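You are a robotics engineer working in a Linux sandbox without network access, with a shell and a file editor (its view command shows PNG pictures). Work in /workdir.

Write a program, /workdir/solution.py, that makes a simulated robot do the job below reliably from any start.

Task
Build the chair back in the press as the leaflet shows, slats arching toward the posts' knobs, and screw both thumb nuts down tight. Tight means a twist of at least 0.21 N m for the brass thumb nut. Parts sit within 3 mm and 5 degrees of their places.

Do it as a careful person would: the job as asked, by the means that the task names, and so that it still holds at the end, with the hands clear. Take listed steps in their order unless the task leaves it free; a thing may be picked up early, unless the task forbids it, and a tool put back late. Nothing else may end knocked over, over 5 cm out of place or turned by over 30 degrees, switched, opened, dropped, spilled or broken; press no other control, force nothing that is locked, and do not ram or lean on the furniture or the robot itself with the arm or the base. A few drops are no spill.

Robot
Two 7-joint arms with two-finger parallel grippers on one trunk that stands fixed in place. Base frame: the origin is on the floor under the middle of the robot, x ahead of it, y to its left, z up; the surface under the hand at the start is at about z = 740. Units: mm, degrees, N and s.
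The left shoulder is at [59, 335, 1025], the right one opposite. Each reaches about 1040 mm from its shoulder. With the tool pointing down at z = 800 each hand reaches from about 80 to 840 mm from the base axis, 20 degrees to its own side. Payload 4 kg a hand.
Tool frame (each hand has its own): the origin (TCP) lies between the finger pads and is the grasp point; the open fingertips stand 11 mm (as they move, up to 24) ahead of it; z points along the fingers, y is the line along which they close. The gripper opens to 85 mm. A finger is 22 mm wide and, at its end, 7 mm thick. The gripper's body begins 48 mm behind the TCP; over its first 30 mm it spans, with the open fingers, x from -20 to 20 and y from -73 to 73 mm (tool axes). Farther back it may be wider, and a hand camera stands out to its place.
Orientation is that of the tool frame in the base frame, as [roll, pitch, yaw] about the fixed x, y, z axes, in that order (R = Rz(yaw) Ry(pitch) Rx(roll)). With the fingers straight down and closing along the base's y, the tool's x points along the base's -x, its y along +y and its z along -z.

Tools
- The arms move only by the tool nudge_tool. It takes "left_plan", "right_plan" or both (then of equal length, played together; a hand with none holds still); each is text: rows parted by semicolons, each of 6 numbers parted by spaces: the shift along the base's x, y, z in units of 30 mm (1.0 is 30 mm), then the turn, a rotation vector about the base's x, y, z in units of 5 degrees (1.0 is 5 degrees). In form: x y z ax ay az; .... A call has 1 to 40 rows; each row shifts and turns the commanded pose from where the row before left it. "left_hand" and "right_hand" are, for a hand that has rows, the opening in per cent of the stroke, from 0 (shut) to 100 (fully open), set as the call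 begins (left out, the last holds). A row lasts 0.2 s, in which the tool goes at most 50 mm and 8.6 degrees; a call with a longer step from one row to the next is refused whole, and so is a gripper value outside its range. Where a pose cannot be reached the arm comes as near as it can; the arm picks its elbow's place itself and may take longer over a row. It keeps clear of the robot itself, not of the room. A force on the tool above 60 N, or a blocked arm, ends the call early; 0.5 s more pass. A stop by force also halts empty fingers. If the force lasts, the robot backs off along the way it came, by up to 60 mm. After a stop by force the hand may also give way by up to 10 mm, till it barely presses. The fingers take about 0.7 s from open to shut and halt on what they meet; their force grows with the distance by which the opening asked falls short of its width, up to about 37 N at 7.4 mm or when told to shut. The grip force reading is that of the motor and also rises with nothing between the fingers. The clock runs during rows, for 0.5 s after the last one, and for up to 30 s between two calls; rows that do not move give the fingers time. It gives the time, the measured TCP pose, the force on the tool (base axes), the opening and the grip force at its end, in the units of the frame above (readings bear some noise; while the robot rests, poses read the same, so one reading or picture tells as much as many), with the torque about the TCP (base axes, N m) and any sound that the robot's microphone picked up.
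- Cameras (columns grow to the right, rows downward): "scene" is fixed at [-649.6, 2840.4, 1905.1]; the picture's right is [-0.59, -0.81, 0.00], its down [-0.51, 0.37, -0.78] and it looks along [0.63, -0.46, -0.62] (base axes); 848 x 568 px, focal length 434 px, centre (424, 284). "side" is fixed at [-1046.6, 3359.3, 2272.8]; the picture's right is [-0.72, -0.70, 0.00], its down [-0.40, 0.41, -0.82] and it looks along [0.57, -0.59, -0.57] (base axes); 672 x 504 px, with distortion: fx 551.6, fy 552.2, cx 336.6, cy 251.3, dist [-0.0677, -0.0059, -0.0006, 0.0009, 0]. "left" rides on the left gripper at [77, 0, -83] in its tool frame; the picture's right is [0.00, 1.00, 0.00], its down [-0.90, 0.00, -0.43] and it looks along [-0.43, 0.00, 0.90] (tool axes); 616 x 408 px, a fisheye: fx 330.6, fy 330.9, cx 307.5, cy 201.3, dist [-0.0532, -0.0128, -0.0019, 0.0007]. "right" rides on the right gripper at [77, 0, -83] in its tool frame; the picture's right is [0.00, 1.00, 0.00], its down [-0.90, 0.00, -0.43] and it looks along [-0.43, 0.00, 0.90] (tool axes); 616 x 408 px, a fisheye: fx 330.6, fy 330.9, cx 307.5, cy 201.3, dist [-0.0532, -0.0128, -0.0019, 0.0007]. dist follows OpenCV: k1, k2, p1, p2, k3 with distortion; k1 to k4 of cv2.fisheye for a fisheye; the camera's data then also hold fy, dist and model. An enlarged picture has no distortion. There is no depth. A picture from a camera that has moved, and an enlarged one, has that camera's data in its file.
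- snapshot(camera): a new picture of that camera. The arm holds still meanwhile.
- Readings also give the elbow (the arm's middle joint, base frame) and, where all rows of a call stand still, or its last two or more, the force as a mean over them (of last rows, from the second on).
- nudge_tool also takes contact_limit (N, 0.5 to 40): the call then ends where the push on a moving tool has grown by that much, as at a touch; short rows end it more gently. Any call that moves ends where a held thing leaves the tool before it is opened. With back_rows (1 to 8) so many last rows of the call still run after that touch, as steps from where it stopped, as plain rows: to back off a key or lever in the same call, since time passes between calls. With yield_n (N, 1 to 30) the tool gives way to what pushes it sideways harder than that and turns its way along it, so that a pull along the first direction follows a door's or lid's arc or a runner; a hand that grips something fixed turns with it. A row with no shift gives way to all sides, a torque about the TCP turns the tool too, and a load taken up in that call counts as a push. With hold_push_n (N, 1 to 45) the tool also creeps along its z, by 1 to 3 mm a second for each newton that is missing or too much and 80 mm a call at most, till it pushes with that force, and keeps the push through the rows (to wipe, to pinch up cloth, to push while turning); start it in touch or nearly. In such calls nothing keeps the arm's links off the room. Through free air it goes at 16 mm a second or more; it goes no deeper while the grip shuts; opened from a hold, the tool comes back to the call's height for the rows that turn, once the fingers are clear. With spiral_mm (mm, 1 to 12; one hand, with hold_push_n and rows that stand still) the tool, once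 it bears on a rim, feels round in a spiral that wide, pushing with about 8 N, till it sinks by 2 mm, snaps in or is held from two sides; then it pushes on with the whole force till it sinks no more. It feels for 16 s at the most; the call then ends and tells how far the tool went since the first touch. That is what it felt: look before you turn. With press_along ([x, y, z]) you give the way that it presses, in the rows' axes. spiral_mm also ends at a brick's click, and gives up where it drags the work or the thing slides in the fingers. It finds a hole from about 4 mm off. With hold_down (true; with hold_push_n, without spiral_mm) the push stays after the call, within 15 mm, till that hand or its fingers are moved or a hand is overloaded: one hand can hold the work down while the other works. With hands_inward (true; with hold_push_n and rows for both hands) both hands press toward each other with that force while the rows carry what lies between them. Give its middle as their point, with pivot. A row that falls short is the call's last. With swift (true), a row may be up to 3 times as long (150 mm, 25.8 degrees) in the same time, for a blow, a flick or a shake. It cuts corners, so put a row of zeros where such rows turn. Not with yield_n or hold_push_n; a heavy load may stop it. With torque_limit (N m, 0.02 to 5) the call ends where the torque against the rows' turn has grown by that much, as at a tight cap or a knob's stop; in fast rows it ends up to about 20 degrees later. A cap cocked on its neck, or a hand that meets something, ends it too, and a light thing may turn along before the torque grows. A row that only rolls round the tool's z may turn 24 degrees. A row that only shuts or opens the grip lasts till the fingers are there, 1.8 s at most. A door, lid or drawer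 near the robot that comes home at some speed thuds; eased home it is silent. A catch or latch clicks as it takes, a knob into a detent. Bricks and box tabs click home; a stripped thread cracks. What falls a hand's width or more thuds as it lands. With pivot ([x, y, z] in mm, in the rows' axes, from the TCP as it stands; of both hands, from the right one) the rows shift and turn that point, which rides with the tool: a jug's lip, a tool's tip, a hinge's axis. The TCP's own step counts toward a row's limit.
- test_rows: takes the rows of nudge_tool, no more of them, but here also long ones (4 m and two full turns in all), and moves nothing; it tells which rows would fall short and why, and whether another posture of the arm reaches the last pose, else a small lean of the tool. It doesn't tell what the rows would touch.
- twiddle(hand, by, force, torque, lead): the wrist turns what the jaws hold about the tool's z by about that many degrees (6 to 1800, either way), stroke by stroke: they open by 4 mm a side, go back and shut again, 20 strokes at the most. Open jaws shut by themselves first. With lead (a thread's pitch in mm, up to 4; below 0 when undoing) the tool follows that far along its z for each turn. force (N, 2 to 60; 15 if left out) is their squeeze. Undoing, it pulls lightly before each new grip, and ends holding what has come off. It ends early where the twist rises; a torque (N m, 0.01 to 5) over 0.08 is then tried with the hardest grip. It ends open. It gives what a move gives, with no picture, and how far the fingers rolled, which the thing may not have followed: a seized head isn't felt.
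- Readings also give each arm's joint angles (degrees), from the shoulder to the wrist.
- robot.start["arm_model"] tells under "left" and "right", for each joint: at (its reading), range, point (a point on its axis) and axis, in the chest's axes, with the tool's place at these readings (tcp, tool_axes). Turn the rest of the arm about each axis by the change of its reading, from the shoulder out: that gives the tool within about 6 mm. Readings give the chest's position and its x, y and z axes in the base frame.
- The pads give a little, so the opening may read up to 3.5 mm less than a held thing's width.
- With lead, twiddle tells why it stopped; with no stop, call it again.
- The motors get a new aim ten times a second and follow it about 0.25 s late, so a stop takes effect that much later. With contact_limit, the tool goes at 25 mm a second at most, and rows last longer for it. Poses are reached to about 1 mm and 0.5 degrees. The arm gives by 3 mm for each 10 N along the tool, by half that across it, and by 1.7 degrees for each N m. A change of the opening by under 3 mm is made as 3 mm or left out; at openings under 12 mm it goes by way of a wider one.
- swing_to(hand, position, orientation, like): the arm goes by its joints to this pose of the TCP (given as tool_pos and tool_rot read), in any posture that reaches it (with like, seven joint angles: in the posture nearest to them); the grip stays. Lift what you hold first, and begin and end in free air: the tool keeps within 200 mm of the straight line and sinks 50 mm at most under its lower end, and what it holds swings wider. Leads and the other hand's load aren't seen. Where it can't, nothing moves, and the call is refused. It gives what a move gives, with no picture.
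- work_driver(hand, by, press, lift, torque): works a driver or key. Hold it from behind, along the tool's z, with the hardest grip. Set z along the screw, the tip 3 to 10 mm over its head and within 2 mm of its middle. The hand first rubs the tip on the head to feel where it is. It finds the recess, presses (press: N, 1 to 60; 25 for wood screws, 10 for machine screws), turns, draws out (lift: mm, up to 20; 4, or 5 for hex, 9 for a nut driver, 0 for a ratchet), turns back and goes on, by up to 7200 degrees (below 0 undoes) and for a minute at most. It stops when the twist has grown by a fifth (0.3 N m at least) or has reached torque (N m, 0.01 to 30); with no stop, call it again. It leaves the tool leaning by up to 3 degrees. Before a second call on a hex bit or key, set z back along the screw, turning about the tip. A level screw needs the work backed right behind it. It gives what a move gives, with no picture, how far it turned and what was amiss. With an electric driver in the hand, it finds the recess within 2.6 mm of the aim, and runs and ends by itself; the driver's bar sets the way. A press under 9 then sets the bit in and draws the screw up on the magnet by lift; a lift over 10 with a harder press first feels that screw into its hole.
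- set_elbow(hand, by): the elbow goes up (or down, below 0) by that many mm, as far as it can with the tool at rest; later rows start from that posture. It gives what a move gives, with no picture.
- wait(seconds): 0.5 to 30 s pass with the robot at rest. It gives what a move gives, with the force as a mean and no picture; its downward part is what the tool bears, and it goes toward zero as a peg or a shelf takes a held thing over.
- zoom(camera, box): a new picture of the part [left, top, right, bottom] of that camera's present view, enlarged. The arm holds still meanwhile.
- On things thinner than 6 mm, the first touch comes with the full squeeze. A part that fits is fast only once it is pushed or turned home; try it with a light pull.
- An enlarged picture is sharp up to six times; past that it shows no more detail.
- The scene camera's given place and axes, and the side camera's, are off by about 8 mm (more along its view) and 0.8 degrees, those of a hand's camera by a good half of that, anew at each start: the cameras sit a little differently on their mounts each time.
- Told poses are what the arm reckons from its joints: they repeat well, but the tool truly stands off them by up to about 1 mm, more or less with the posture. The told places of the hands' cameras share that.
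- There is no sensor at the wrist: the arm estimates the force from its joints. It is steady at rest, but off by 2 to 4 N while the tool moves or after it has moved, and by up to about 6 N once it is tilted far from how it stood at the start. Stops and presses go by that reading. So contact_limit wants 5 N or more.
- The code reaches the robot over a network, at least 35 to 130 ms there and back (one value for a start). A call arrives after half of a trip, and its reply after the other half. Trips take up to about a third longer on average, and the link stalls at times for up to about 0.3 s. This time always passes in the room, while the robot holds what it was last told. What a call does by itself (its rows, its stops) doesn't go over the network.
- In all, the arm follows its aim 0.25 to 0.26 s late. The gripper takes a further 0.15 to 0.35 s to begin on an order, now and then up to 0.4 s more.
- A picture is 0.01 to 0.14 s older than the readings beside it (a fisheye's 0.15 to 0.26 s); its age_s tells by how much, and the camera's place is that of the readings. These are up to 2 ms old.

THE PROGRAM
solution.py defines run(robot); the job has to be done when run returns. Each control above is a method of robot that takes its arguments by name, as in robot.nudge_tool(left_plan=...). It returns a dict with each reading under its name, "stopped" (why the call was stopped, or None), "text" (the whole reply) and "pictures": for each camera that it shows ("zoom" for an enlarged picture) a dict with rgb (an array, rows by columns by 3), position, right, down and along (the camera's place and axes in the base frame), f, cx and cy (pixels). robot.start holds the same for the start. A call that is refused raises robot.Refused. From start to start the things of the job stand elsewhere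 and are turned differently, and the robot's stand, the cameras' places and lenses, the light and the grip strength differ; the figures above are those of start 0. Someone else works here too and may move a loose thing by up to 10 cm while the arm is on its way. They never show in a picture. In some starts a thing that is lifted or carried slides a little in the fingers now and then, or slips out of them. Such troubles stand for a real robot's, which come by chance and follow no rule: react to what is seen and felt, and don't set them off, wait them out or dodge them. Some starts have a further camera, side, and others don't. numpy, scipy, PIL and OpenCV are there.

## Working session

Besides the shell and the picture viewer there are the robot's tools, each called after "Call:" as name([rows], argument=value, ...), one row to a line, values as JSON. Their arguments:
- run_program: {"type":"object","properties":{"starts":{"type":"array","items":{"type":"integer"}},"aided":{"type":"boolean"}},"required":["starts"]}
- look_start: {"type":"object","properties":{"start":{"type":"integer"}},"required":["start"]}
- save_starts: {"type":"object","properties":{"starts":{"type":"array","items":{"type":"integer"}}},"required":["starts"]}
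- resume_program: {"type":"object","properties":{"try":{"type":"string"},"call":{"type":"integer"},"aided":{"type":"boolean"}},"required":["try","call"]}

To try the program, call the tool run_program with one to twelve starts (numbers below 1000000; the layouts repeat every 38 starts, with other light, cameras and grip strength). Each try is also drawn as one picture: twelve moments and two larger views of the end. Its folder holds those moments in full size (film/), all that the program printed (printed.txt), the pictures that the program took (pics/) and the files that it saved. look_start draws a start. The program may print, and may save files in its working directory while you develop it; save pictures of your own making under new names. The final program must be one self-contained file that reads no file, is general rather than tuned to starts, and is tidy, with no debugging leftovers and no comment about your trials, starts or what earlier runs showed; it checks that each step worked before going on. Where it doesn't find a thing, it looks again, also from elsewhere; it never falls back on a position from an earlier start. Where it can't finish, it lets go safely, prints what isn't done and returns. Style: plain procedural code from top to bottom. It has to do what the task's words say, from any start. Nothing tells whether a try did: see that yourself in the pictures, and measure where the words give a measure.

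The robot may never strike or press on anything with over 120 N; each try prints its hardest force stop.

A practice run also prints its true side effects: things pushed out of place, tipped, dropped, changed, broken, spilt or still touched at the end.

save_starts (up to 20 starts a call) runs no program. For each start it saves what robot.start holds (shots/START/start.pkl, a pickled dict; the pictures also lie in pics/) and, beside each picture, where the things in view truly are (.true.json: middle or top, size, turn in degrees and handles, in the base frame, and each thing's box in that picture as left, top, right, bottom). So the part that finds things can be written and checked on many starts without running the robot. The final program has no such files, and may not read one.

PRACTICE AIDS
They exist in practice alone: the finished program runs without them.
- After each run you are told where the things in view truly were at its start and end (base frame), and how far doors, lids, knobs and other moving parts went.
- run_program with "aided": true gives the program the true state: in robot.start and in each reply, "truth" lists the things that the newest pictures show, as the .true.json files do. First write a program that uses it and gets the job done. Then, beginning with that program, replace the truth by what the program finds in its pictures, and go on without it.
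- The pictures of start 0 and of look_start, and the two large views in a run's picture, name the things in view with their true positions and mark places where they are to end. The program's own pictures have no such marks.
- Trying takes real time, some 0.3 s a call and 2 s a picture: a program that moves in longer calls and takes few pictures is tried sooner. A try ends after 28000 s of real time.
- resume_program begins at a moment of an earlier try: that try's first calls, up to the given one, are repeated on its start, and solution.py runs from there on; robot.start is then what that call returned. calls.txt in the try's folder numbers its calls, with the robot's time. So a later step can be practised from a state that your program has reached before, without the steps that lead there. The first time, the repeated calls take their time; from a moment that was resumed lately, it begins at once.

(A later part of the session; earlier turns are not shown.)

```bash
cd /workdir && grep -vE '^   #|^ route|^ look_at|REFUSED|SWING|glimpse|examine|look_round post|look_over post|^ search|^ go |^ take|^ put |^ sits .* True' runs/044_start88/log.txt | sed -n '/=== 7 built/,/=== 10 built/p' | sed 's/ \[[0-9.]*s\]$//' | grep -vE 'look_for (rung|slat)' | cut -c1-175 | head -60
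```

```text
=== 7 built, at call 278 clock 384 real 661 missing []
  fit142 look_for post 1 l sure 0.68 ev 155 moved [-0.2  1.1  1.4 -0.1 -0.2 -0.1] -> (653.2 -46.3 783.4 y-90.2 t0.2) true post d[0.2 1.7 1.4] y-90.0 t0
  fit143 look_for post 1 l sure 0.68 ev 155 moved [-0.2  1.1  1.4 -0.1 -0.2 -0.1] -> (653.2 -46.3 783.4 y-90.2 t0.2) true post d[0.2 1.7 1.4] y-90.0 t0
 audit 
 sits post 0 False [-167.3   42.  -166.    -0.    -0.    -1. ]
 choose_grasp post 0 left cost 2.8 w28/44/44 pick (486.4 12.4 765.9 y-91.1 t40.0) place (653.4 -29.6 931.9 y-90.1 t40.0)
  fit156 still_there post 0 r sure 0.72 ev 83 moved [ 0.4  1.2  0.  -0.  -0.  -0.1] -> (486.4 -4.2 754.0 y-91.1 t180.0) true post d[ 0.4 -0.2  0. ] y-91.0 t180
  fit157 still_there post 0 ll sure 0.50 ev 79 moved [-0.9  0.   0.  -0.  -0.   0.1] -> (485.5 -4.2 754.0 y-91.0 t180.0) true post d[-0.5 -0.2  0. ] y-91.0 t180
  fit158 bearings  ll sure 0.69 ev 158 moved [-1.3 -0.2  0.3  0.   0.  -0.1] -> (652.1 -47.6 906.3 y-0.1 t0.0) 
  fit159 bearings  r sure 0.66 ev 223 moved [-1.  -0.3  0.1  0.   0.  -0.2] -> (652.8 -239.3 908.7 y-0.2 t0.0) 
  fit160 measure_hold post 0 llr sure 0.31 ev 67 moved [-0.1 -1.5 -0.4  0.1  0.  -0.1] -> (685.1 -49.2 965.8 y-90.2 t179.8) true post d[-0.9 -2.2  0.8] y-90.0 t180
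  fit161 measure_hold post 0 llr sure 0.32 ev 66 moved [-0.1 -1.6 -0.4  0.1  0.  -0.1] -> (685.1 -49.3 965.8 y-90.2 t179.8) true post d[-0.9 -2.3  0.8] y-90.0 t180
  fit162 look_for post 1 r sure 0.54 ev 123 moved [-1.3 -1.   1.2 -0.2  0.6 -0.4] -> (652.1 -48.4 783.2 y-90.5 t0.6) true post d[-0.9 -0.4  1.2] y-90.0 t0
  fit163 look_for post 1 r sure 0.54 ev 123 moved [-1.3 -1.   1.3 -0.2  0.6 -0.4] -> (652.1 -48.4 783.3 y-90.5 t0.6) true post d[-0.9 -0.4  1.3] y-90.0 t0
 audit 
  fit176 bearings  ll sure 0.77 ev 168 moved [-0.7 -0.6  0.2  0.   0.  -0.1] -> (652.7 -48.1 906.2 y-0.1 t0.0) 
  fit177 bearings  r sure 0.46 ev 120 moved [0.1 0.5 0.7 0.  0.  0.1] -> (653.9 -238.5 909.3 y0.1 t0.0) 
  fit178 measure_hold post 0 llr sure 0.20 ev 55 moved [-0.1 -1.4  0.2  0.4  0.1 -0.1] -> (621.6 -48.7 966.3 y-90.2 t179.5) true post d[-0.4 -1.7  1.3] y-90.0 t180
  fit179 measure_hold post 0 llr sure 0.21 ev 55 moved [-0.1 -1.4  0.2  0.4  0.1 -0.1] -> (621.6 -48.8 966.3 y-90.2 t179.5) true post d[-0.4 -1.8  1.3] y-90.0 t180
  fit180 look_for post 1 r sure 0.51 ev 117 moved [-1.7 -0.4  1.1 -0.2  0.8 -0.4] -> (651.7 -47.8 783.1 y-90.5 t0.8) true post d[-1.3  0.2  1.1] y-90.0 t0
  fit181 look_for post 1 r sure 0.51 ev 117 moved [-1.7 -0.4  1.1 -0.2  0.8 -0.4] -> (651.7 -47.8 783.1 y-90.5 t0.8) true post d[-1.3  0.2  1.1] y-90.0 t0
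 audit 
  fit194 bearings  ll sure 0.62 ev 112 moved [-1.3 -0.2  0.1  0.   0.   0. ] -> (652.2 -47.6 906.1 y0.0 t0.0) 
  fit195 bearings  r sure 0.62 ev 190 moved [-0.4  0.7  1.   0.   0.  -0. ] -> (653.4 -238.2 909.6 y-0.0 t0.0) 
  fit196 measure_hold post 0 llr sure 0.32 ev 78 moved [-0.  -1.  -0.7  0.1  0.  -0.1] -> (675.7 -25.7 965.3 y-90.2 t179.8) true post d[-0.3 -1.7  0.3] y-90.0 t180
  fit197 measure_hold post 0 llr sure 0.32 ev 78 moved [-0.  -1.  -0.7  0.1  0.  -0.1] -> (675.7 -25.7 965.3 y-90.2 t179.8) true post d[-0.3 -1.7  0.3] y-90.0 t180
  fit198 measure_hold post 0 llr sure 0.26 ev 82 moved [-0.  -1.2 -0.7  0.2  0.1 -0.1] -> (652.5 -48.7 920.2 y-90.1 t179.7) true post d[-0.5 -1.7  0.2] y-90.0 t180
  fit199 measure_hold post 0 llr sure 0.26 ev 82 moved [-0.  -1.3 -0.7  0.2  0.1 -0.1] -> (652.5 -48.7 920.2 y-90.1 t179.7) true post d[-0.5 -1.7  0.2] y-90.0 t180
 goes_in True
  fit200 look_for post 0 llr sure 0.30 ev 132 moved [ 0.1 -1.2  0.2  0.1 -0.  -0.1] -> (652.2 -48.8 920.3 y-90.2 t179.9) true post d[-0.8 -1.8  0.3] y-90.0 t180
  fit201 look_for post 0 llr sure 0.30 ev 132 moved [ 0.1 -1.2  0.2  0.1 -0.  -0.1] -> (652.2 -48.8 920.3 y-90.2 t179.9) true post d[-0.8 -1.8  0.3] y-90.0 t180
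=== 7 built, at call 356 clock 458 real 821 missing ['post 0']
 look_round none
  !! hunt raised Trouble('did not find a post')
  !! search raised Trouble('did not find a post')
  !! build raised Trouble('did not find a post')
=== 7 built, at call 1029 clock 1305 real 2155 missing ['post 0']
 look_round (651.3 -48.7 921.0 y-90.3 t179.8)
 hunt (651.3 -48.7 921.0 y-90.3 t179.8)
 look_over (651.3 -48.7 921.0 y-90.3 t179.8) up [-0. -0. -1.] true post d[-1.7 -1.7  1. ] y-90.0 t180
  fit2208 look_for post 1 l sure 0.74 ev 156 moved [-2.2 -0.1 -0.9 -0.1  0.3 -0.3] -> (651.2 -47.6 781.1 y-90.4 t0.3) true post d[-1.8  0.4 -0.9] y-90.0 t0
  fit2209 look_for post 1 l sure 0.74 ev 156 moved [-2.2 -0.1 -0.9 -0.1  0.3 -0.3] -> (651.2 -47.6 781.1 y-90.4 t0.3) true post d[-1.8  0.4 -0.9] y-90.0 t0
 audit 
=== 8 built, at call 1051 clock 1334 real 2199 missing []
 sits saddle 0 False [-174.7 -358.6 -182.    -0.    -0.  -115. ]
 sits saddle 1 False [-203.8 -459.  -182.     0.     0.   -14.7]
 sits saddle 0 False [-174.3 -113.6 -182.    -0.    -0.  -115. ]
 sits saddle 1 False [-203.4 -214.  -182.     0.     0.   -14.7]
 choose_grasp saddle 0 right cost 2.6 w28/44/44 pick (481.8 -262.9 777.7 y-115.1 t30.0) place (646.9 89.6 959.7 y-0.1 t30.0)
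 choose_grasp saddle 1 right cost 2.9 w50/66/66 pick (451.0 -364.9 764.6 y-104.8 t40.0) place (653.6 84.8 946.6 y89.9 t40.0)
  fit2222 still_there saddle 0 r sure 0.77 ev 41 moved [ 0.4  1.1  0.   0.   0.  -0.1] -> (479.4 -267.9 752.0 y-25.3 t0.0) true saddle d[0.4 0.1 0. ] y-25.0 t0
  !! take raised Trouble('could not get hold of the saddle')
  !! build raised Trouble('could not get hold of the saddle')
=== 8 built, at call 1063 clock 1358 real 2220 missing ['rest', 'saddle 0', 'saddle 1', 'nut 0']
  fit2223 recognise saddle 0 r sure 0.67 ev 47 moved [-0.4 -0.2  0.   0.   0.  -4.4] -> (451.1 -368.0 752.0 y75.6 t0.0) true saddle d[1.1 1.  0. ] y75.0 t0
  fit2224 recognise saddle 1 r sure 0.70 ev 61 moved [-0.2  0.8  0.   0.   0.   4.5] -> (538.8 -324.5 752.0 y-25.5 t0.0) true saddle d[0.8 0.5 0. ] y-26.0 t0
  fit2225 recognise nut 0 r sure 0.93 ev 66 moved [0.6 1.7 0.  0.  0.  9.4] -> (539.6 -413.5 747.5 y-80.6 t0.0) true nut d[0.6 0.5 0.5] y160.0 t0
  fit2226 recognise rest r sure 0.61 ev 130 moved [-2.   2.9  0.   0.   0.  -1.2] -> (620.6 -387.7 740.0 y-81.2 t0.0) 
 sits saddle 0 False [-202.5 -457.5 -182.     0.     0.   -14.3]
 sits saddle 1 False [-114.9 -414.  -182.    -0.    -0.  -115.4]
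```

```bash
cd /workdir && wc -l src/*.py && cat src/a_geom.py src/b_arm.py
```

```text
   135 src/a_geom.py
   368 src/b_arm.py
   174 src/c_fit.py
    93 src/d_look.py
   153 src/e_parts.py
   112 src/f_find.py
   222 src/g_plan.py
   319 src/h_survey.py
   419 src/i_carry.py
   114 src/j_screw.py
    58 src/k_run.py
    83 src/z_log.py
  2250 total
import itertools
from collections import namedtuple

import cv2
import numpy as np
from scipy.ndimage import gaussian_filter1d
from scipy.spatial import ConvexHull
from scipy.spatial.distance import cdist
from scipy.spatial.transform import Rotation

# ---------------------------------------------------------------- poses (4x4, mm and degrees)

UP = np.array([0.0, 0.0, 1.0])


def frame(at=(0, 0, 0), turn=(0, 0, 0)):
    pose = np.eye(4)
    pose[:3, :3] = Rotation.from_rotvec(np.radians(turn)).as_matrix()
    pose[:3, 3] = at
    return pose


def shift(x=0.0, y=0.0, z=0.0):
    return frame((x, y, z))


def turn(x=0.0, y=0.0, z=0.0):
    return frame(turn=(x, y, z))


def inv(pose):
    return np.linalg.inv(pose)


def apply(pose, points):
    return np.asarray(points, float) @ pose[:3, :3].T + pose[:3, 3]


def nudged(pose, step):
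    """The pose shifted by step[:3] and turned about its origin by step[3:], both in base axes."""
    out = turn(*step[3:]) @ pose
    out[:3, 3] = pose[:3, 3] + step[:3]
    return out


def gap(start, end):
    """The step that takes one pose to another."""
    spin = Rotation.from_matrix(end[:3, :3] @ start[:3, :3].T).as_rotvec(degrees=True)
    return np.r_[end[:3, 3] - start[:3, 3], spin]


def size(vector):
    return float(np.linalg.norm(vector))


def unit(vectors):
    vectors = np.asarray(vectors, float)
    return vectors / np.maximum(np.linalg.norm(vectors, axis=-1, keepdims=True), 1e-9)


def yaw_of(pose):
    return float(np.degrees(np.arctan2(pose[1, 0], pose[0, 0])))


def tilt_of(pose):
    return float(np.degrees(np.arccos(np.clip(pose[2, 2], -1, 1))))


def aim(at, heading, pitch):
    """A tool pose whose fingers point `pitch` off straight down toward `heading`, camera on top."""
    return frame(at) @ turn(z=heading) @ turn(y=-pitch) @ turn(x=180)


# ---------------------------------------------------------------- shapes of the parts


def box(x0, x1, y0, y1, z0, z1):
    return np.array(list(itertools.product((x0, x1), (y0, y1), (z0, z1))), float)


def ring(radius, z, x=0.0, y=0.0, sides=24):
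    angle = np.arange(sides) * 2 * np.pi / sides
    return np.c_[x + radius * np.cos(angle), y + radius * np.sin(angle), np.full(sides, z)]


def lathe(profile, x=0.0, y=0.0, sides=24):
    return np.vstack([ring(radius, z, x, y, sides) for radius, z in profile])


def rectangle(half_x, half_y, z, x=0.0, y=0.0):
    return np.array([[x + a * half_x, y + b * half_y, z] for a, b in ((1, 1), (-1, 1), (-1, -1), (1, -1))])


def shape(solids, marks=(), spacing=2.0):
    """A part made of convex solids (point sets) and marks (closed lines, seen where they run counterclockwise).

    Its edges are kept as sample points, each with the edge's direction and the normals of the two
    faces that meet there."""
    planes, edges = [], []
    for points in solids:
        hull = ConvexHull(points)
        planes.append(np.unique(hull.equations.round(6), axis=0))
        for face, (corners, neighbours) in enumerate(zip(hull.simplices, hull.neighbors)):
            for k, other in enumerate(neighbours):
                one, two = hull.equations[face, :3], hull.equations[other, :3]
                if other > face and one @ two < 0.99995:
                    edges.append((points[corners[k - 1]], points[corners[k - 2]], one, two, one @ two < 0.88))
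    for line in marks:
        normal = unit(np.cross(line[1] - line[0], line[2] - line[1]))
        edges += [(a, b, normal, normal, True) for a, b in zip(line, np.roll(line, 1, axis=0))]
    rows = []
    for a, b, one, two, sharp in edges:
        length = size(b - a)
        count = int(np.clip(round(length / spacing), 1, 12 + length / spacing / 3))
        rows += [np.r_[a + (b - a) * (k + 0.5) / count, (b - a) / length, one, two, sharp] for k in range(count)]
    rows = np.array(rows)

    def solid_at(points):
        return np.any([(points @ each[:, :3].T + each[:, 3]).max(axis=1) < 0 for each in planes], axis=0)

    points, one, two = rows[:, :3], 0.3 * rows[:, 6:9], 0.3 * rows[:, 9:12]
    if len(solids) > 1:
        seam = (solid_at(points + one - two) | solid_at(points - one + two)) & ~solid_at(points + one + two)
        rows = rows[~(seam & (np.abs((one * two).sum(axis=1)) < 0.04))]
    return {"solids": solids, "planes": planes, "points": rows[:, :3], "along": rows[:, 3:6],
            "one": rows[:, 6:9], "two": rows[:, 9:12], "sharp": rows[:, 12] > 0}


def joined(things, radius=np.inf):
    """Several parts (shape, pose) as one, with only those edges that lie within a radius of its origin."""
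    out = {key: np.vstack([part[key] @ pose[:3, :3].T for part, pose in things]) for key in ("along", "one", "two")}
    out["points"] = np.vstack([apply(pose, part["points"]) for part, pose in things])
    out["sharp"] = np.hstack([part["sharp"] for part, _ in things])
    out = {key: rows[np.linalg.norm(out["points"], axis=1) < radius] for key, rows in out.items()}
    return dict(out, planes=[planes @ inv(pose) for part, pose in things for planes in part["planes"]])
# ---------------------------------------------------------------- the robot and its arms

HANDS = ("right", "left")
OTHER = {"left": "right", "right": "left"}
SIDE = {"left": 1, "right": -1}
UPPER_ARM, FOREARM, WRIST = 420.8, 314.4, 309.5
PARKED = {"left": np.array([-35.0, -20, 0, 95, 0, 80, 0]), "right": np.array([0.0, -25, 0, 90, 0, 85, 0])}
NOW = {}      # the robot and its latest readings
AIM = {}      # the pose that each tool was last told to take
NOTHING = np.zeros((0, 4))
LOAD = {"left": NOTHING, "right": NOTHING}      # balls round what a hand holds, in its frame
CHANCE = np.random.default_rng(0)


class Trouble(Exception):
    """A step did not work out."""


def call(control, **arguments):
    reply = getattr(NOW["robot"], control)(**arguments)
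    NOW.update(reply)
    return reply


def tool(hand):
    pose = shift(*NOW[hand + "_tool_pos"])
    pose[:3, :3] = Rotation.from_euler("xyz", NOW[hand + "_tool_rot"], degrees=True).as_matrix()
    return pose


def joints(hand):
    return np.array(NOW[hand + "_joint angles"], float)


def opening(hand):
    return NOW[hand + "_gripper_width"]


def chain(hand, angles):
    """For each posture, a point on each joint's axis, the axes, and the tool's pose."""
    model, angles = NOW["arm_model"][hand], np.atleast_2d(angles)
    spin = np.tile(np.array(NOW["chest axes"], float).T, (len(angles), 1, 1))
    place = np.tile(np.array(NOW["chest position"], float), (len(angles), 1))
    points, axes = np.zeros((2, len(angles), 7, 3))
    for k, (point, axis) in enumerate(zip(np.array(model["point"]), unit(model["axis"]))):
        points[:, k], axes[:, k] = spin @ point + place, spin @ axis
        spin = spin @ Rotation.from_rotvec(np.radians(angles[:, k:k + 1] - model["at"][k]) * axis).as_matrix()
        place = points[:, k] - spin @ point
    poses = np.tile(np.eye(4), (len(angles), 1, 1))
    poses[:, :3, :3] = spin @ Rotation.from_matrix(np.array(model["tool_axes"]).T).as_matrix()
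    poses[:, :3, 3] = spin @ np.array(model["tcp"]) + place
    return points, axes, poses


def jacobian(points, axes, poses):
    """Tool speeds for each joint's speed: shifts in units of 300 mm, turns in radians."""
    return np.concatenate([np.cross(axes, poses[:, None, :3, 3] - points) / 300, axes], axis=2).transpose(0, 2, 1)


def settle(hand, angles, pose, rounds=3):
    """Bring the tool from nearby postures to the pose by the least change; also tells which got there."""
    for _ in range(rounds):
        points, axes, poses = chain(hand, angles)
        error = np.c_[(pose[:3, 3] - poses[:, :3, 3]) / 300,
                      Rotation.from_matrix(pose[:3, :3] @ poses[:, :3, :3].transpose(0, 2, 1)).as_rotvec()]
        speeds = jacobian(points, axes, poses)
        back = speeds.transpose(0, 2, 1)
        angles = angles + np.degrees(back @ np.linalg.solve(speeds @ back + 1e-5 * np.eye(6), error[..., None]))[..., 0]
    return angles, np.linalg.norm(error, axis=1) < 0.004


def shoulder_of(hand):
    return np.array(NOW["arm_model"][hand]["point"][1]) @ NOW["chest axes"] + NOW["chest position"]


def stretch(hand, poses):
    """How far the wrist would be from the shoulder."""
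    return np.linalg.norm(poses[..., :3, 3] - WRIST * poses[..., :3, 2] - shoulder_of(hand), axis=-1)


def postures(hand, pose):
    """Postures all round the elbow's circle that put the tool at the pose."""
    _, axes, rest = chain(hand, np.zeros(7))
    shoulder, wrist = shoulder_of(hand), pose[:3, 3] - WRIST * pose[:3, 2]
    span, line = size(wrist - shoulder), unit(wrist - shoulder)
    if not 250 < span < UPPER_ARM + FOREARM - 3:
        return np.zeros((0, 7))
    along = (UPPER_ARM ** 2 - FOREARM ** 2 + span ** 2) / (2 * span)
    aside = unit(np.cross(line, UP))
    swivel = np.radians(np.arange(-96, 97, 12))[:, None]
    elbow = along * line + np.sqrt(UPPER_ARM ** 2 - along ** 2) * (
        np.cos(swivel) * np.cross(aside, line) + np.sin(swivel) * aside)
    upper, fore = unit(elbow), unit(wrist - shoulder - elbow)
    hinge = unit(np.cross(upper, fore))
    first = Rotation.from_matrix(np.stack([np.cross(hinge, upper), hinge, upper], axis=2))
    second = Rotation.from_matrix(np.stack([np.cross(hinge, fore), hinge, fore], axis=2))
    last = second.inv() * Rotation.from_matrix(pose[:3, :3] @ rest[0, :3, :3].T)
    bend = np.degrees(np.arccos((upper * fore).sum(axis=1)))
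    ways = [[angles, angles * (1, -1, 1) + (180, 0, 180)]
            for angles in (part.as_euler("ZYZ", degrees=True) for part in (first, last))]
    angles = np.vstack([np.c_[a, bend, b] for a in ways[0] for b in ways[1]])
    angles, there = settle(hand, (angles * np.round(axes[0].sum(axis=1)) + 180) % 360 - 180, pose, 5)
    return angles[there & (slack(hand, angles) > 0)]


def limits(hand):
    """The ranges that the joints are kept in; the wrist is never bent backward."""
    low, high = np.array(NOW["arm_model"][hand]["range"]).T
    return (np.maximum(low + 6, (-130, -32, -130, 0, -130, 2, -180)),
            np.minimum(high - 6, (130, 120, 130, 180, 130, 120, 180)))


def slack(hand, angles):
    """How many degrees the nearest joint is from where it should stop."""
    low, high = limits(hand)
    return np.minimum(angles - low, high - angles).min(axis=-1)


def strain(hand, angles):
    """A cost that grows near the joints' stops and where the arm is nimble in too few ways."""
    nimble = np.linalg.svd(jacobian(*chain(hand, angles)), compute_uv=False)[:, -1]
    return (np.maximum(0, 1 - slack(hand, angles) / 20) ** 2 * 3 + np.maximum(0, 1 - nimble / 0.3) ** 2 * 5)


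def between(start, end, length, angle):
    """Poses from after the start to the end, no farther apart than the length and the angle."""
    step = gap(start, end)
    count = int(max(1, np.ceil(size(step[:3]) / length), np.ceil(size(step[3:]) / angle)))
    return [nudged(start, step * (k + 1) / count) for k in range(count)]


# ---------------------------------------------------------------- keeping clear of things


def fingertip(width):
    """How far the fingertips stand ahead of the grasp point."""
    return np.sqrt(57.5 ** 2 - (width / 2 - 5.7) ** 2) - 33.0


def hand_balls(width):
    """Balls (x, y, z, radius) that cover the gripper and the wrist, in the tool's frame."""
    tip, half = fingertip(width), width / 2
    finger = [(x, half + 4, tip - z, 4) for x in (-7.5, 0, 7.5) for z in (3.5, 11, 19)]
    finger += [(x, half + out, tip - z, r) for x in (-5, 5) for out, z, r in ((7, 29, 7), (13, 42, 12), (22, 52, 13))]
    finger += [(0, 30 + half / 2, -58, 17), (0, 50 + half / 5, -75, 17), (0, 18, -68, 22)]
    finger += [(-42, 10, -92, 18), (-42, 10, -110, 18), (55, 22, -152, 30)]
    body = [(0, 0, -110, 44), (80, 0, -98, 27)]
    body += [(0, 0, z, 52) for z in (-170, -215, -260)]
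    return np.array(finger + [(x, -y, z, r) for x, y, z, r in finger] + body)


def carried(poses, balls):
    return np.einsum("nij,kj->nki", poses[:, :3, :3], balls[:, :3]) + poses[:, None, :3, 3]


def arm_balls(hand, angles, width, load):
    """The centres, for each posture, and the radii of balls that cover an arm with its load."""
    points, _, poses = chain(hand, angles)
    share = np.linspace(0, 1, 7)[None, 1:, None]
    links = [points[:, a, None] + share * (points[:, b, None] - points[:, a, None]) for a, b in ((1, 3), (3, 5))]
    balls = np.vstack([hand_balls(width), load])
    radii = np.r_[62, 62, 62, 62, 66, 82, 62, 58, 58, 58, 58, 66, balls[:, 3]]
    return np.concatenate(links + [carried(poses, balls)], axis=1), radii


def room_for(centres, radii, blocks):
    """For each set of balls, the least distance to any of the blocks (pose, half sizes)."""
    least = np.full(len(centres), 60.0)
    low, high = centres.min(axis=0) - radii[:, None] - 60, centres.max(axis=0) + radii[:, None] + 60
    for pose, half in blocks:
        extent = np.abs(pose[:3, :3]) @ half
        near = ((high > pose[:3, 3] - extent) & (low < pose[:3, 3] + extent)).all(axis=1)
        if near.any():
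            out = np.abs((centres[:, near] - pose[:3, 3]) @ pose[:3, :3]) - half
            distance = np.linalg.norm(np.maximum(out, 0), axis=2) + np.minimum(out.max(axis=2), 0)
            least = np.minimum(least, (distance - radii[near]).min(axis=1))
    return least


def apart(hand, angles, width, load, others):
    """For each posture, the least distance to the other arm in any of its postures."""
    centres, radii = arm_balls(hand, angles, width, load)
    big = (radii > 16) | (np.arange(len(radii)) >= len(radii) - len(load))
    least = np.full(len(centres), 200.0)
    for posture in others:
        theirs, their_radii = arm_balls(OTHER[hand], posture, opening(OTHER[hand]), LOAD[OTHER[hand]])
        distance = (cdist(centres[:, big].reshape(-1, 3), theirs[0]) - their_radii).min(axis=1)
        least = np.minimum(least, (distance.reshape(len(centres), -1) - radii[big]).min(axis=1) - 55)
    return least


def room(hand, angles, width, load, blocks, others=None):
    """For each posture, the least distance to the blocks, to the arm's own upper part and to the other arm.

    The other arm is taken as it stands, unless postures are given for it."""
    centres, radii = arm_balls(hand, angles, width, load)
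    big = np.flatnonzero((radii > 16) | (np.arange(len(radii)) >= len(radii) - len(load)))[10:]
    own = np.linalg.norm(centres[:, big, None] - centres[:, None, :4], axis=3) - radii[big, None]
    return np.min([room_for(centres, radii, blocks), own.min(axis=(1, 2)) - 55,
                   apart(hand, angles, width, load, [joints(OTHER[hand])] if others is None else others)], axis=0)


def tracks_along(hand, angles, path, width, blocks):
    """For those postures from which the tool can follow the path: how the joints would go, and the strain."""
    tracks, cost = angles[:, None], np.zeros(len(angles))
    for pose in [path[0]] + [pose for a, b in zip(path, path[1:]) for pose in between(a, b, 35, 8)]:
        if len(tracks):
            angles, there = settle(hand, tracks[:, -1], pose)
            keep = there & (slack(hand, angles) > 0) & (room(hand, angles, width, NOTHING, blocks, [PARKED[OTHER[hand]]]) > 0)
            cost = np.maximum(cost, strain(hand, angles))[keep]
            tracks = np.concatenate([tracks, angles[:, None]], axis=1)[keep]
    return tracks, cost


def can_follow(hand, path, width, blocks):
    return len(tracks_along(hand, joints(hand)[None], [tool(hand)] + path, width, blocks)[0]) > 0


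def best_track(hand, path, width, blocks):
    """The cost of the best way for the joints to take the tool along a path, and their postures on it."""
    tracks, cost = tracks_along(hand, postures(hand, path[0]), path, width, blocks)
    if not len(tracks):
        return np.inf, None
    first = tracks[:, 0]
    centres, radii = arm_balls(hand, first, width, NOTHING)
    cost = cost + np.maximum(0, 1 - room_for(centres[:, :12], radii[:12], blocks) / 60) ** 2 * 2
    cost = cost + np.abs(first - joints(hand)).max(axis=1) / 120 + ((first[:, 0::2] / 130) ** 2).sum(axis=1) / 2
    return cost.min(), tracks[np.argmin(cost)]


def effort(start, end):
    """How long and how wide a swing between postures is."""
    change = np.abs(np.asarray(end) - start)
    return change.max(axis=-1) + 0.4 * change[..., :4].sum(axis=-1)


def free_share(starts, targets, free):
    """For each swing between postures, the share of it that can be gone through free postures."""
    counts = np.ceil(np.abs(targets - starts).max(axis=1) / 1.6).clip(1)
    done, going = np.zeros(len(starts)), np.ones(len(starts), bool)
    while going.any():
        shares = np.minimum(1, (done[going, None] + np.arange(1, 13)) / counts[going, None])
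        angles = starts[going, None] + shares[..., None] * (targets - starts)[going, None]
        steps = free(angles.reshape(-1, 7)).reshape(-1, 12).cumprod(axis=1).sum(axis=1)
        done[going] += steps
        going[going] = (steps == 12) & (done < counts)[going]
    return np.minimum(1, done / counts)


def shortened(way, free):
    """The cost and the postures of the shortest way that goes through some of a way's postures."""
    first, second = np.triu_indices(len(way), 1)
    clear = (second == first + 1) | (free_share(way[first], way[second], free) == 1)
    best = [(0.0, [])] + [(np.inf, [])] * (len(way) - 1)
    for a, b in zip(first[clear], second[clear]):
        best[b] = min(best[b], (best[a][0] + effort(way[a], way[b]) + 20, best[a][1] + [b]))
    return best[-1][0], list(way[best[-1][1]])


def route(hand, goal, blocks, straight):
    """Postures through which the arm can swing to the goal without touching anything, or None.

    Trees of free swings are grown from both ends until they meet."""
    ends, width = np.array([joints(hand), goal]), opening(hand)
    swept = LOAD[hand][:, 3] + 0.12 * np.linalg.norm(LOAD[hand][:, :3], axis=1)      # a long load swings wide

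    def spare(angles):
        poses = chain(hand, angles)[2]
        return np.c_[room(hand, angles, width, LOAD[hand], blocks), room_for(carried(poses, LOAD[hand]), swept, blocks),
                     -100 * poses[:, 2, 2] + 22]

    def free(angles):
        wanted = (tight + 1.5 * np.abs(angles[:, None] - ends).max(axis=2)[..., None]).min(axis=1)
        return (spare(angles) >= np.minimum(22, wanted)).all(axis=1)

    def grow(tree, targets):
        tips = np.array([branch[-1] for branch in tree])
        nearest = effort(tips[:, None], targets).argmin(axis=0)
        shares = free_share(tips[nearest], targets, free)
        stops = tips[nearest] + (np.where(shares < 1, 0.7 * shares, 1)[:, None] * (targets - tips[nearest]))
        new = [tree[k] + [stop] for k, stop in zip(nearest, stops)]
        tree += [branch for branch in new if effort(*branch[-2:]) > 8]
        return new, shares == 1

    tight = spare(ends) - 2
    if straight and free_share(ends[:1], ends[1:], free)[0] == 1:
        return [goal]
    line, trees = np.linspace(*ends, 5), [[[end]] for end in ends]
    raised = [settle(hand, angles[None], shift(x=-back, z=up) @ pose, 5)[0][0]
              for angles, pose in zip(line, chain(hand, line)[2]) for up, back in ((70, 0), (140, 40), (220, 100), (60, 120))]
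    for count in range(30):
        near = np.vstack([raised, line, (line + PARKED[hand]) / 2])
        targets = np.clip(CHANCE.normal(near, min(45, 4 * (count - straight) ** 2 + 1)), *limits(hand))
        mine = grow(trees[count % 2], targets)[0]
        theirs, met = grow(trees[1 - count % 2], np.array([branch[-1] for branch in mine]))
        ways = [np.array(a + b[-2::-1])[::1 - count % 2 * 2] for a, b, there in zip(mine, theirs, met) if there]
        if ways:
            ways = sorted(ways, key=lambda way: effort(way[:-1], way[1:]).sum())[:4]
            return min((shortened(way, free) for way in ways), key=lambda result: result[0])[1]
    return None


# ---------------------------------------------------------------- moving


def swing(hand, goal):
    """Go by the joints, in pieces short enough for the tool to keep near a straight line; tells if it got there."""
    start = joints(hand)
    track = chain(hand, np.linspace(start, goal, 21))[2]
    places = track[:, :3, 3]
    if (np.linalg.norm(places - np.linspace(places[0], places[-1], 21), axis=1).max() > 150
            or places[:, 2].min() < places[[0, -1], 2].min() - 35):
        return swing(hand, (start + goal) / 2) and swing(hand, goal)
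    try:
        call("swing_to", hand=hand, position=places[-1].tolist(), like=goal.tolist(),
             orientation=Rotation.from_matrix(track[-1, :3, :3]).as_euler("xyz", degrees=True).tolist())
    except NOW["robot"].Refused:
        return False
    AIM[hand] = tool(hand) if NOW["stopped"] else track[-1]
    if NOW["stopped"]:
        raise Trouble(NOW["stopped"])
    elbows = chain(hand, [joints(hand), goal])[0][:, 3]
    return size(elbows[1] - elbows[0]) < 50 and np.abs(joints(hand) - goal)[3:].max() < 12


def travel(hand, goal, blocks):
    """Swing to a posture; tells whether a way there was found."""
    for attempt in range(5):
        if np.abs(goal - joints(hand)).max() < 0.5:
            return True
        stops = route(hand, goal, blocks, attempt == 0)
        if stops is None:
            break
        if all(swing(hand, stop) for stop in stops):
            return not move(hand, [], rest=1)
    return False


def move(hand, poses, speed=150, width=None, rest=0, **options):
    """Take the tool along straight lines through the poses; tells whether it was stopped on the way."""
    steps = [AIM[hand]]
    for pose in poses:
        steps += between(steps[-1], pose, speed * 0.2, 8.5)
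    steps += steps[-1:] * rest
    if width is not None:
        options[hand + "_hand"] = float(np.clip(width / 0.85, 0, 100))
    for first in range(0, len(steps) - 1, 40):
        piece = steps[first:first + 41]
        rows = [gap(a, b) / (30, 30, 30, 5, 5, 5) for a, b in zip(piece, piece[1:])]
        call("nudge_tool", **{hand + "_plan": ";".join(" ".join(f"{v:.5f}" for v in row) for row in rows)}, **options)
        AIM[hand] = piece[-1]
        if NOW["stopped"]:
            AIM[hand] = tool(hand)
            return True
    return False


def grip(hand, width):
    move(hand, [], width=width, rest=1)


def move_exactly(hand, pose, span):
    """Take the tool to a pose, and make up for what it falls short by at the far end of a span."""
    move(hand, [pose], 80, rest=1)
    for _ in range(2):
        short = gap(tool(hand), pose)
        if size(short[:3]) + np.radians(size(short[3:])) * span > 0.7:
            move(hand, [nudged(AIM[hand], 0.8 * short)], rest=1)
```

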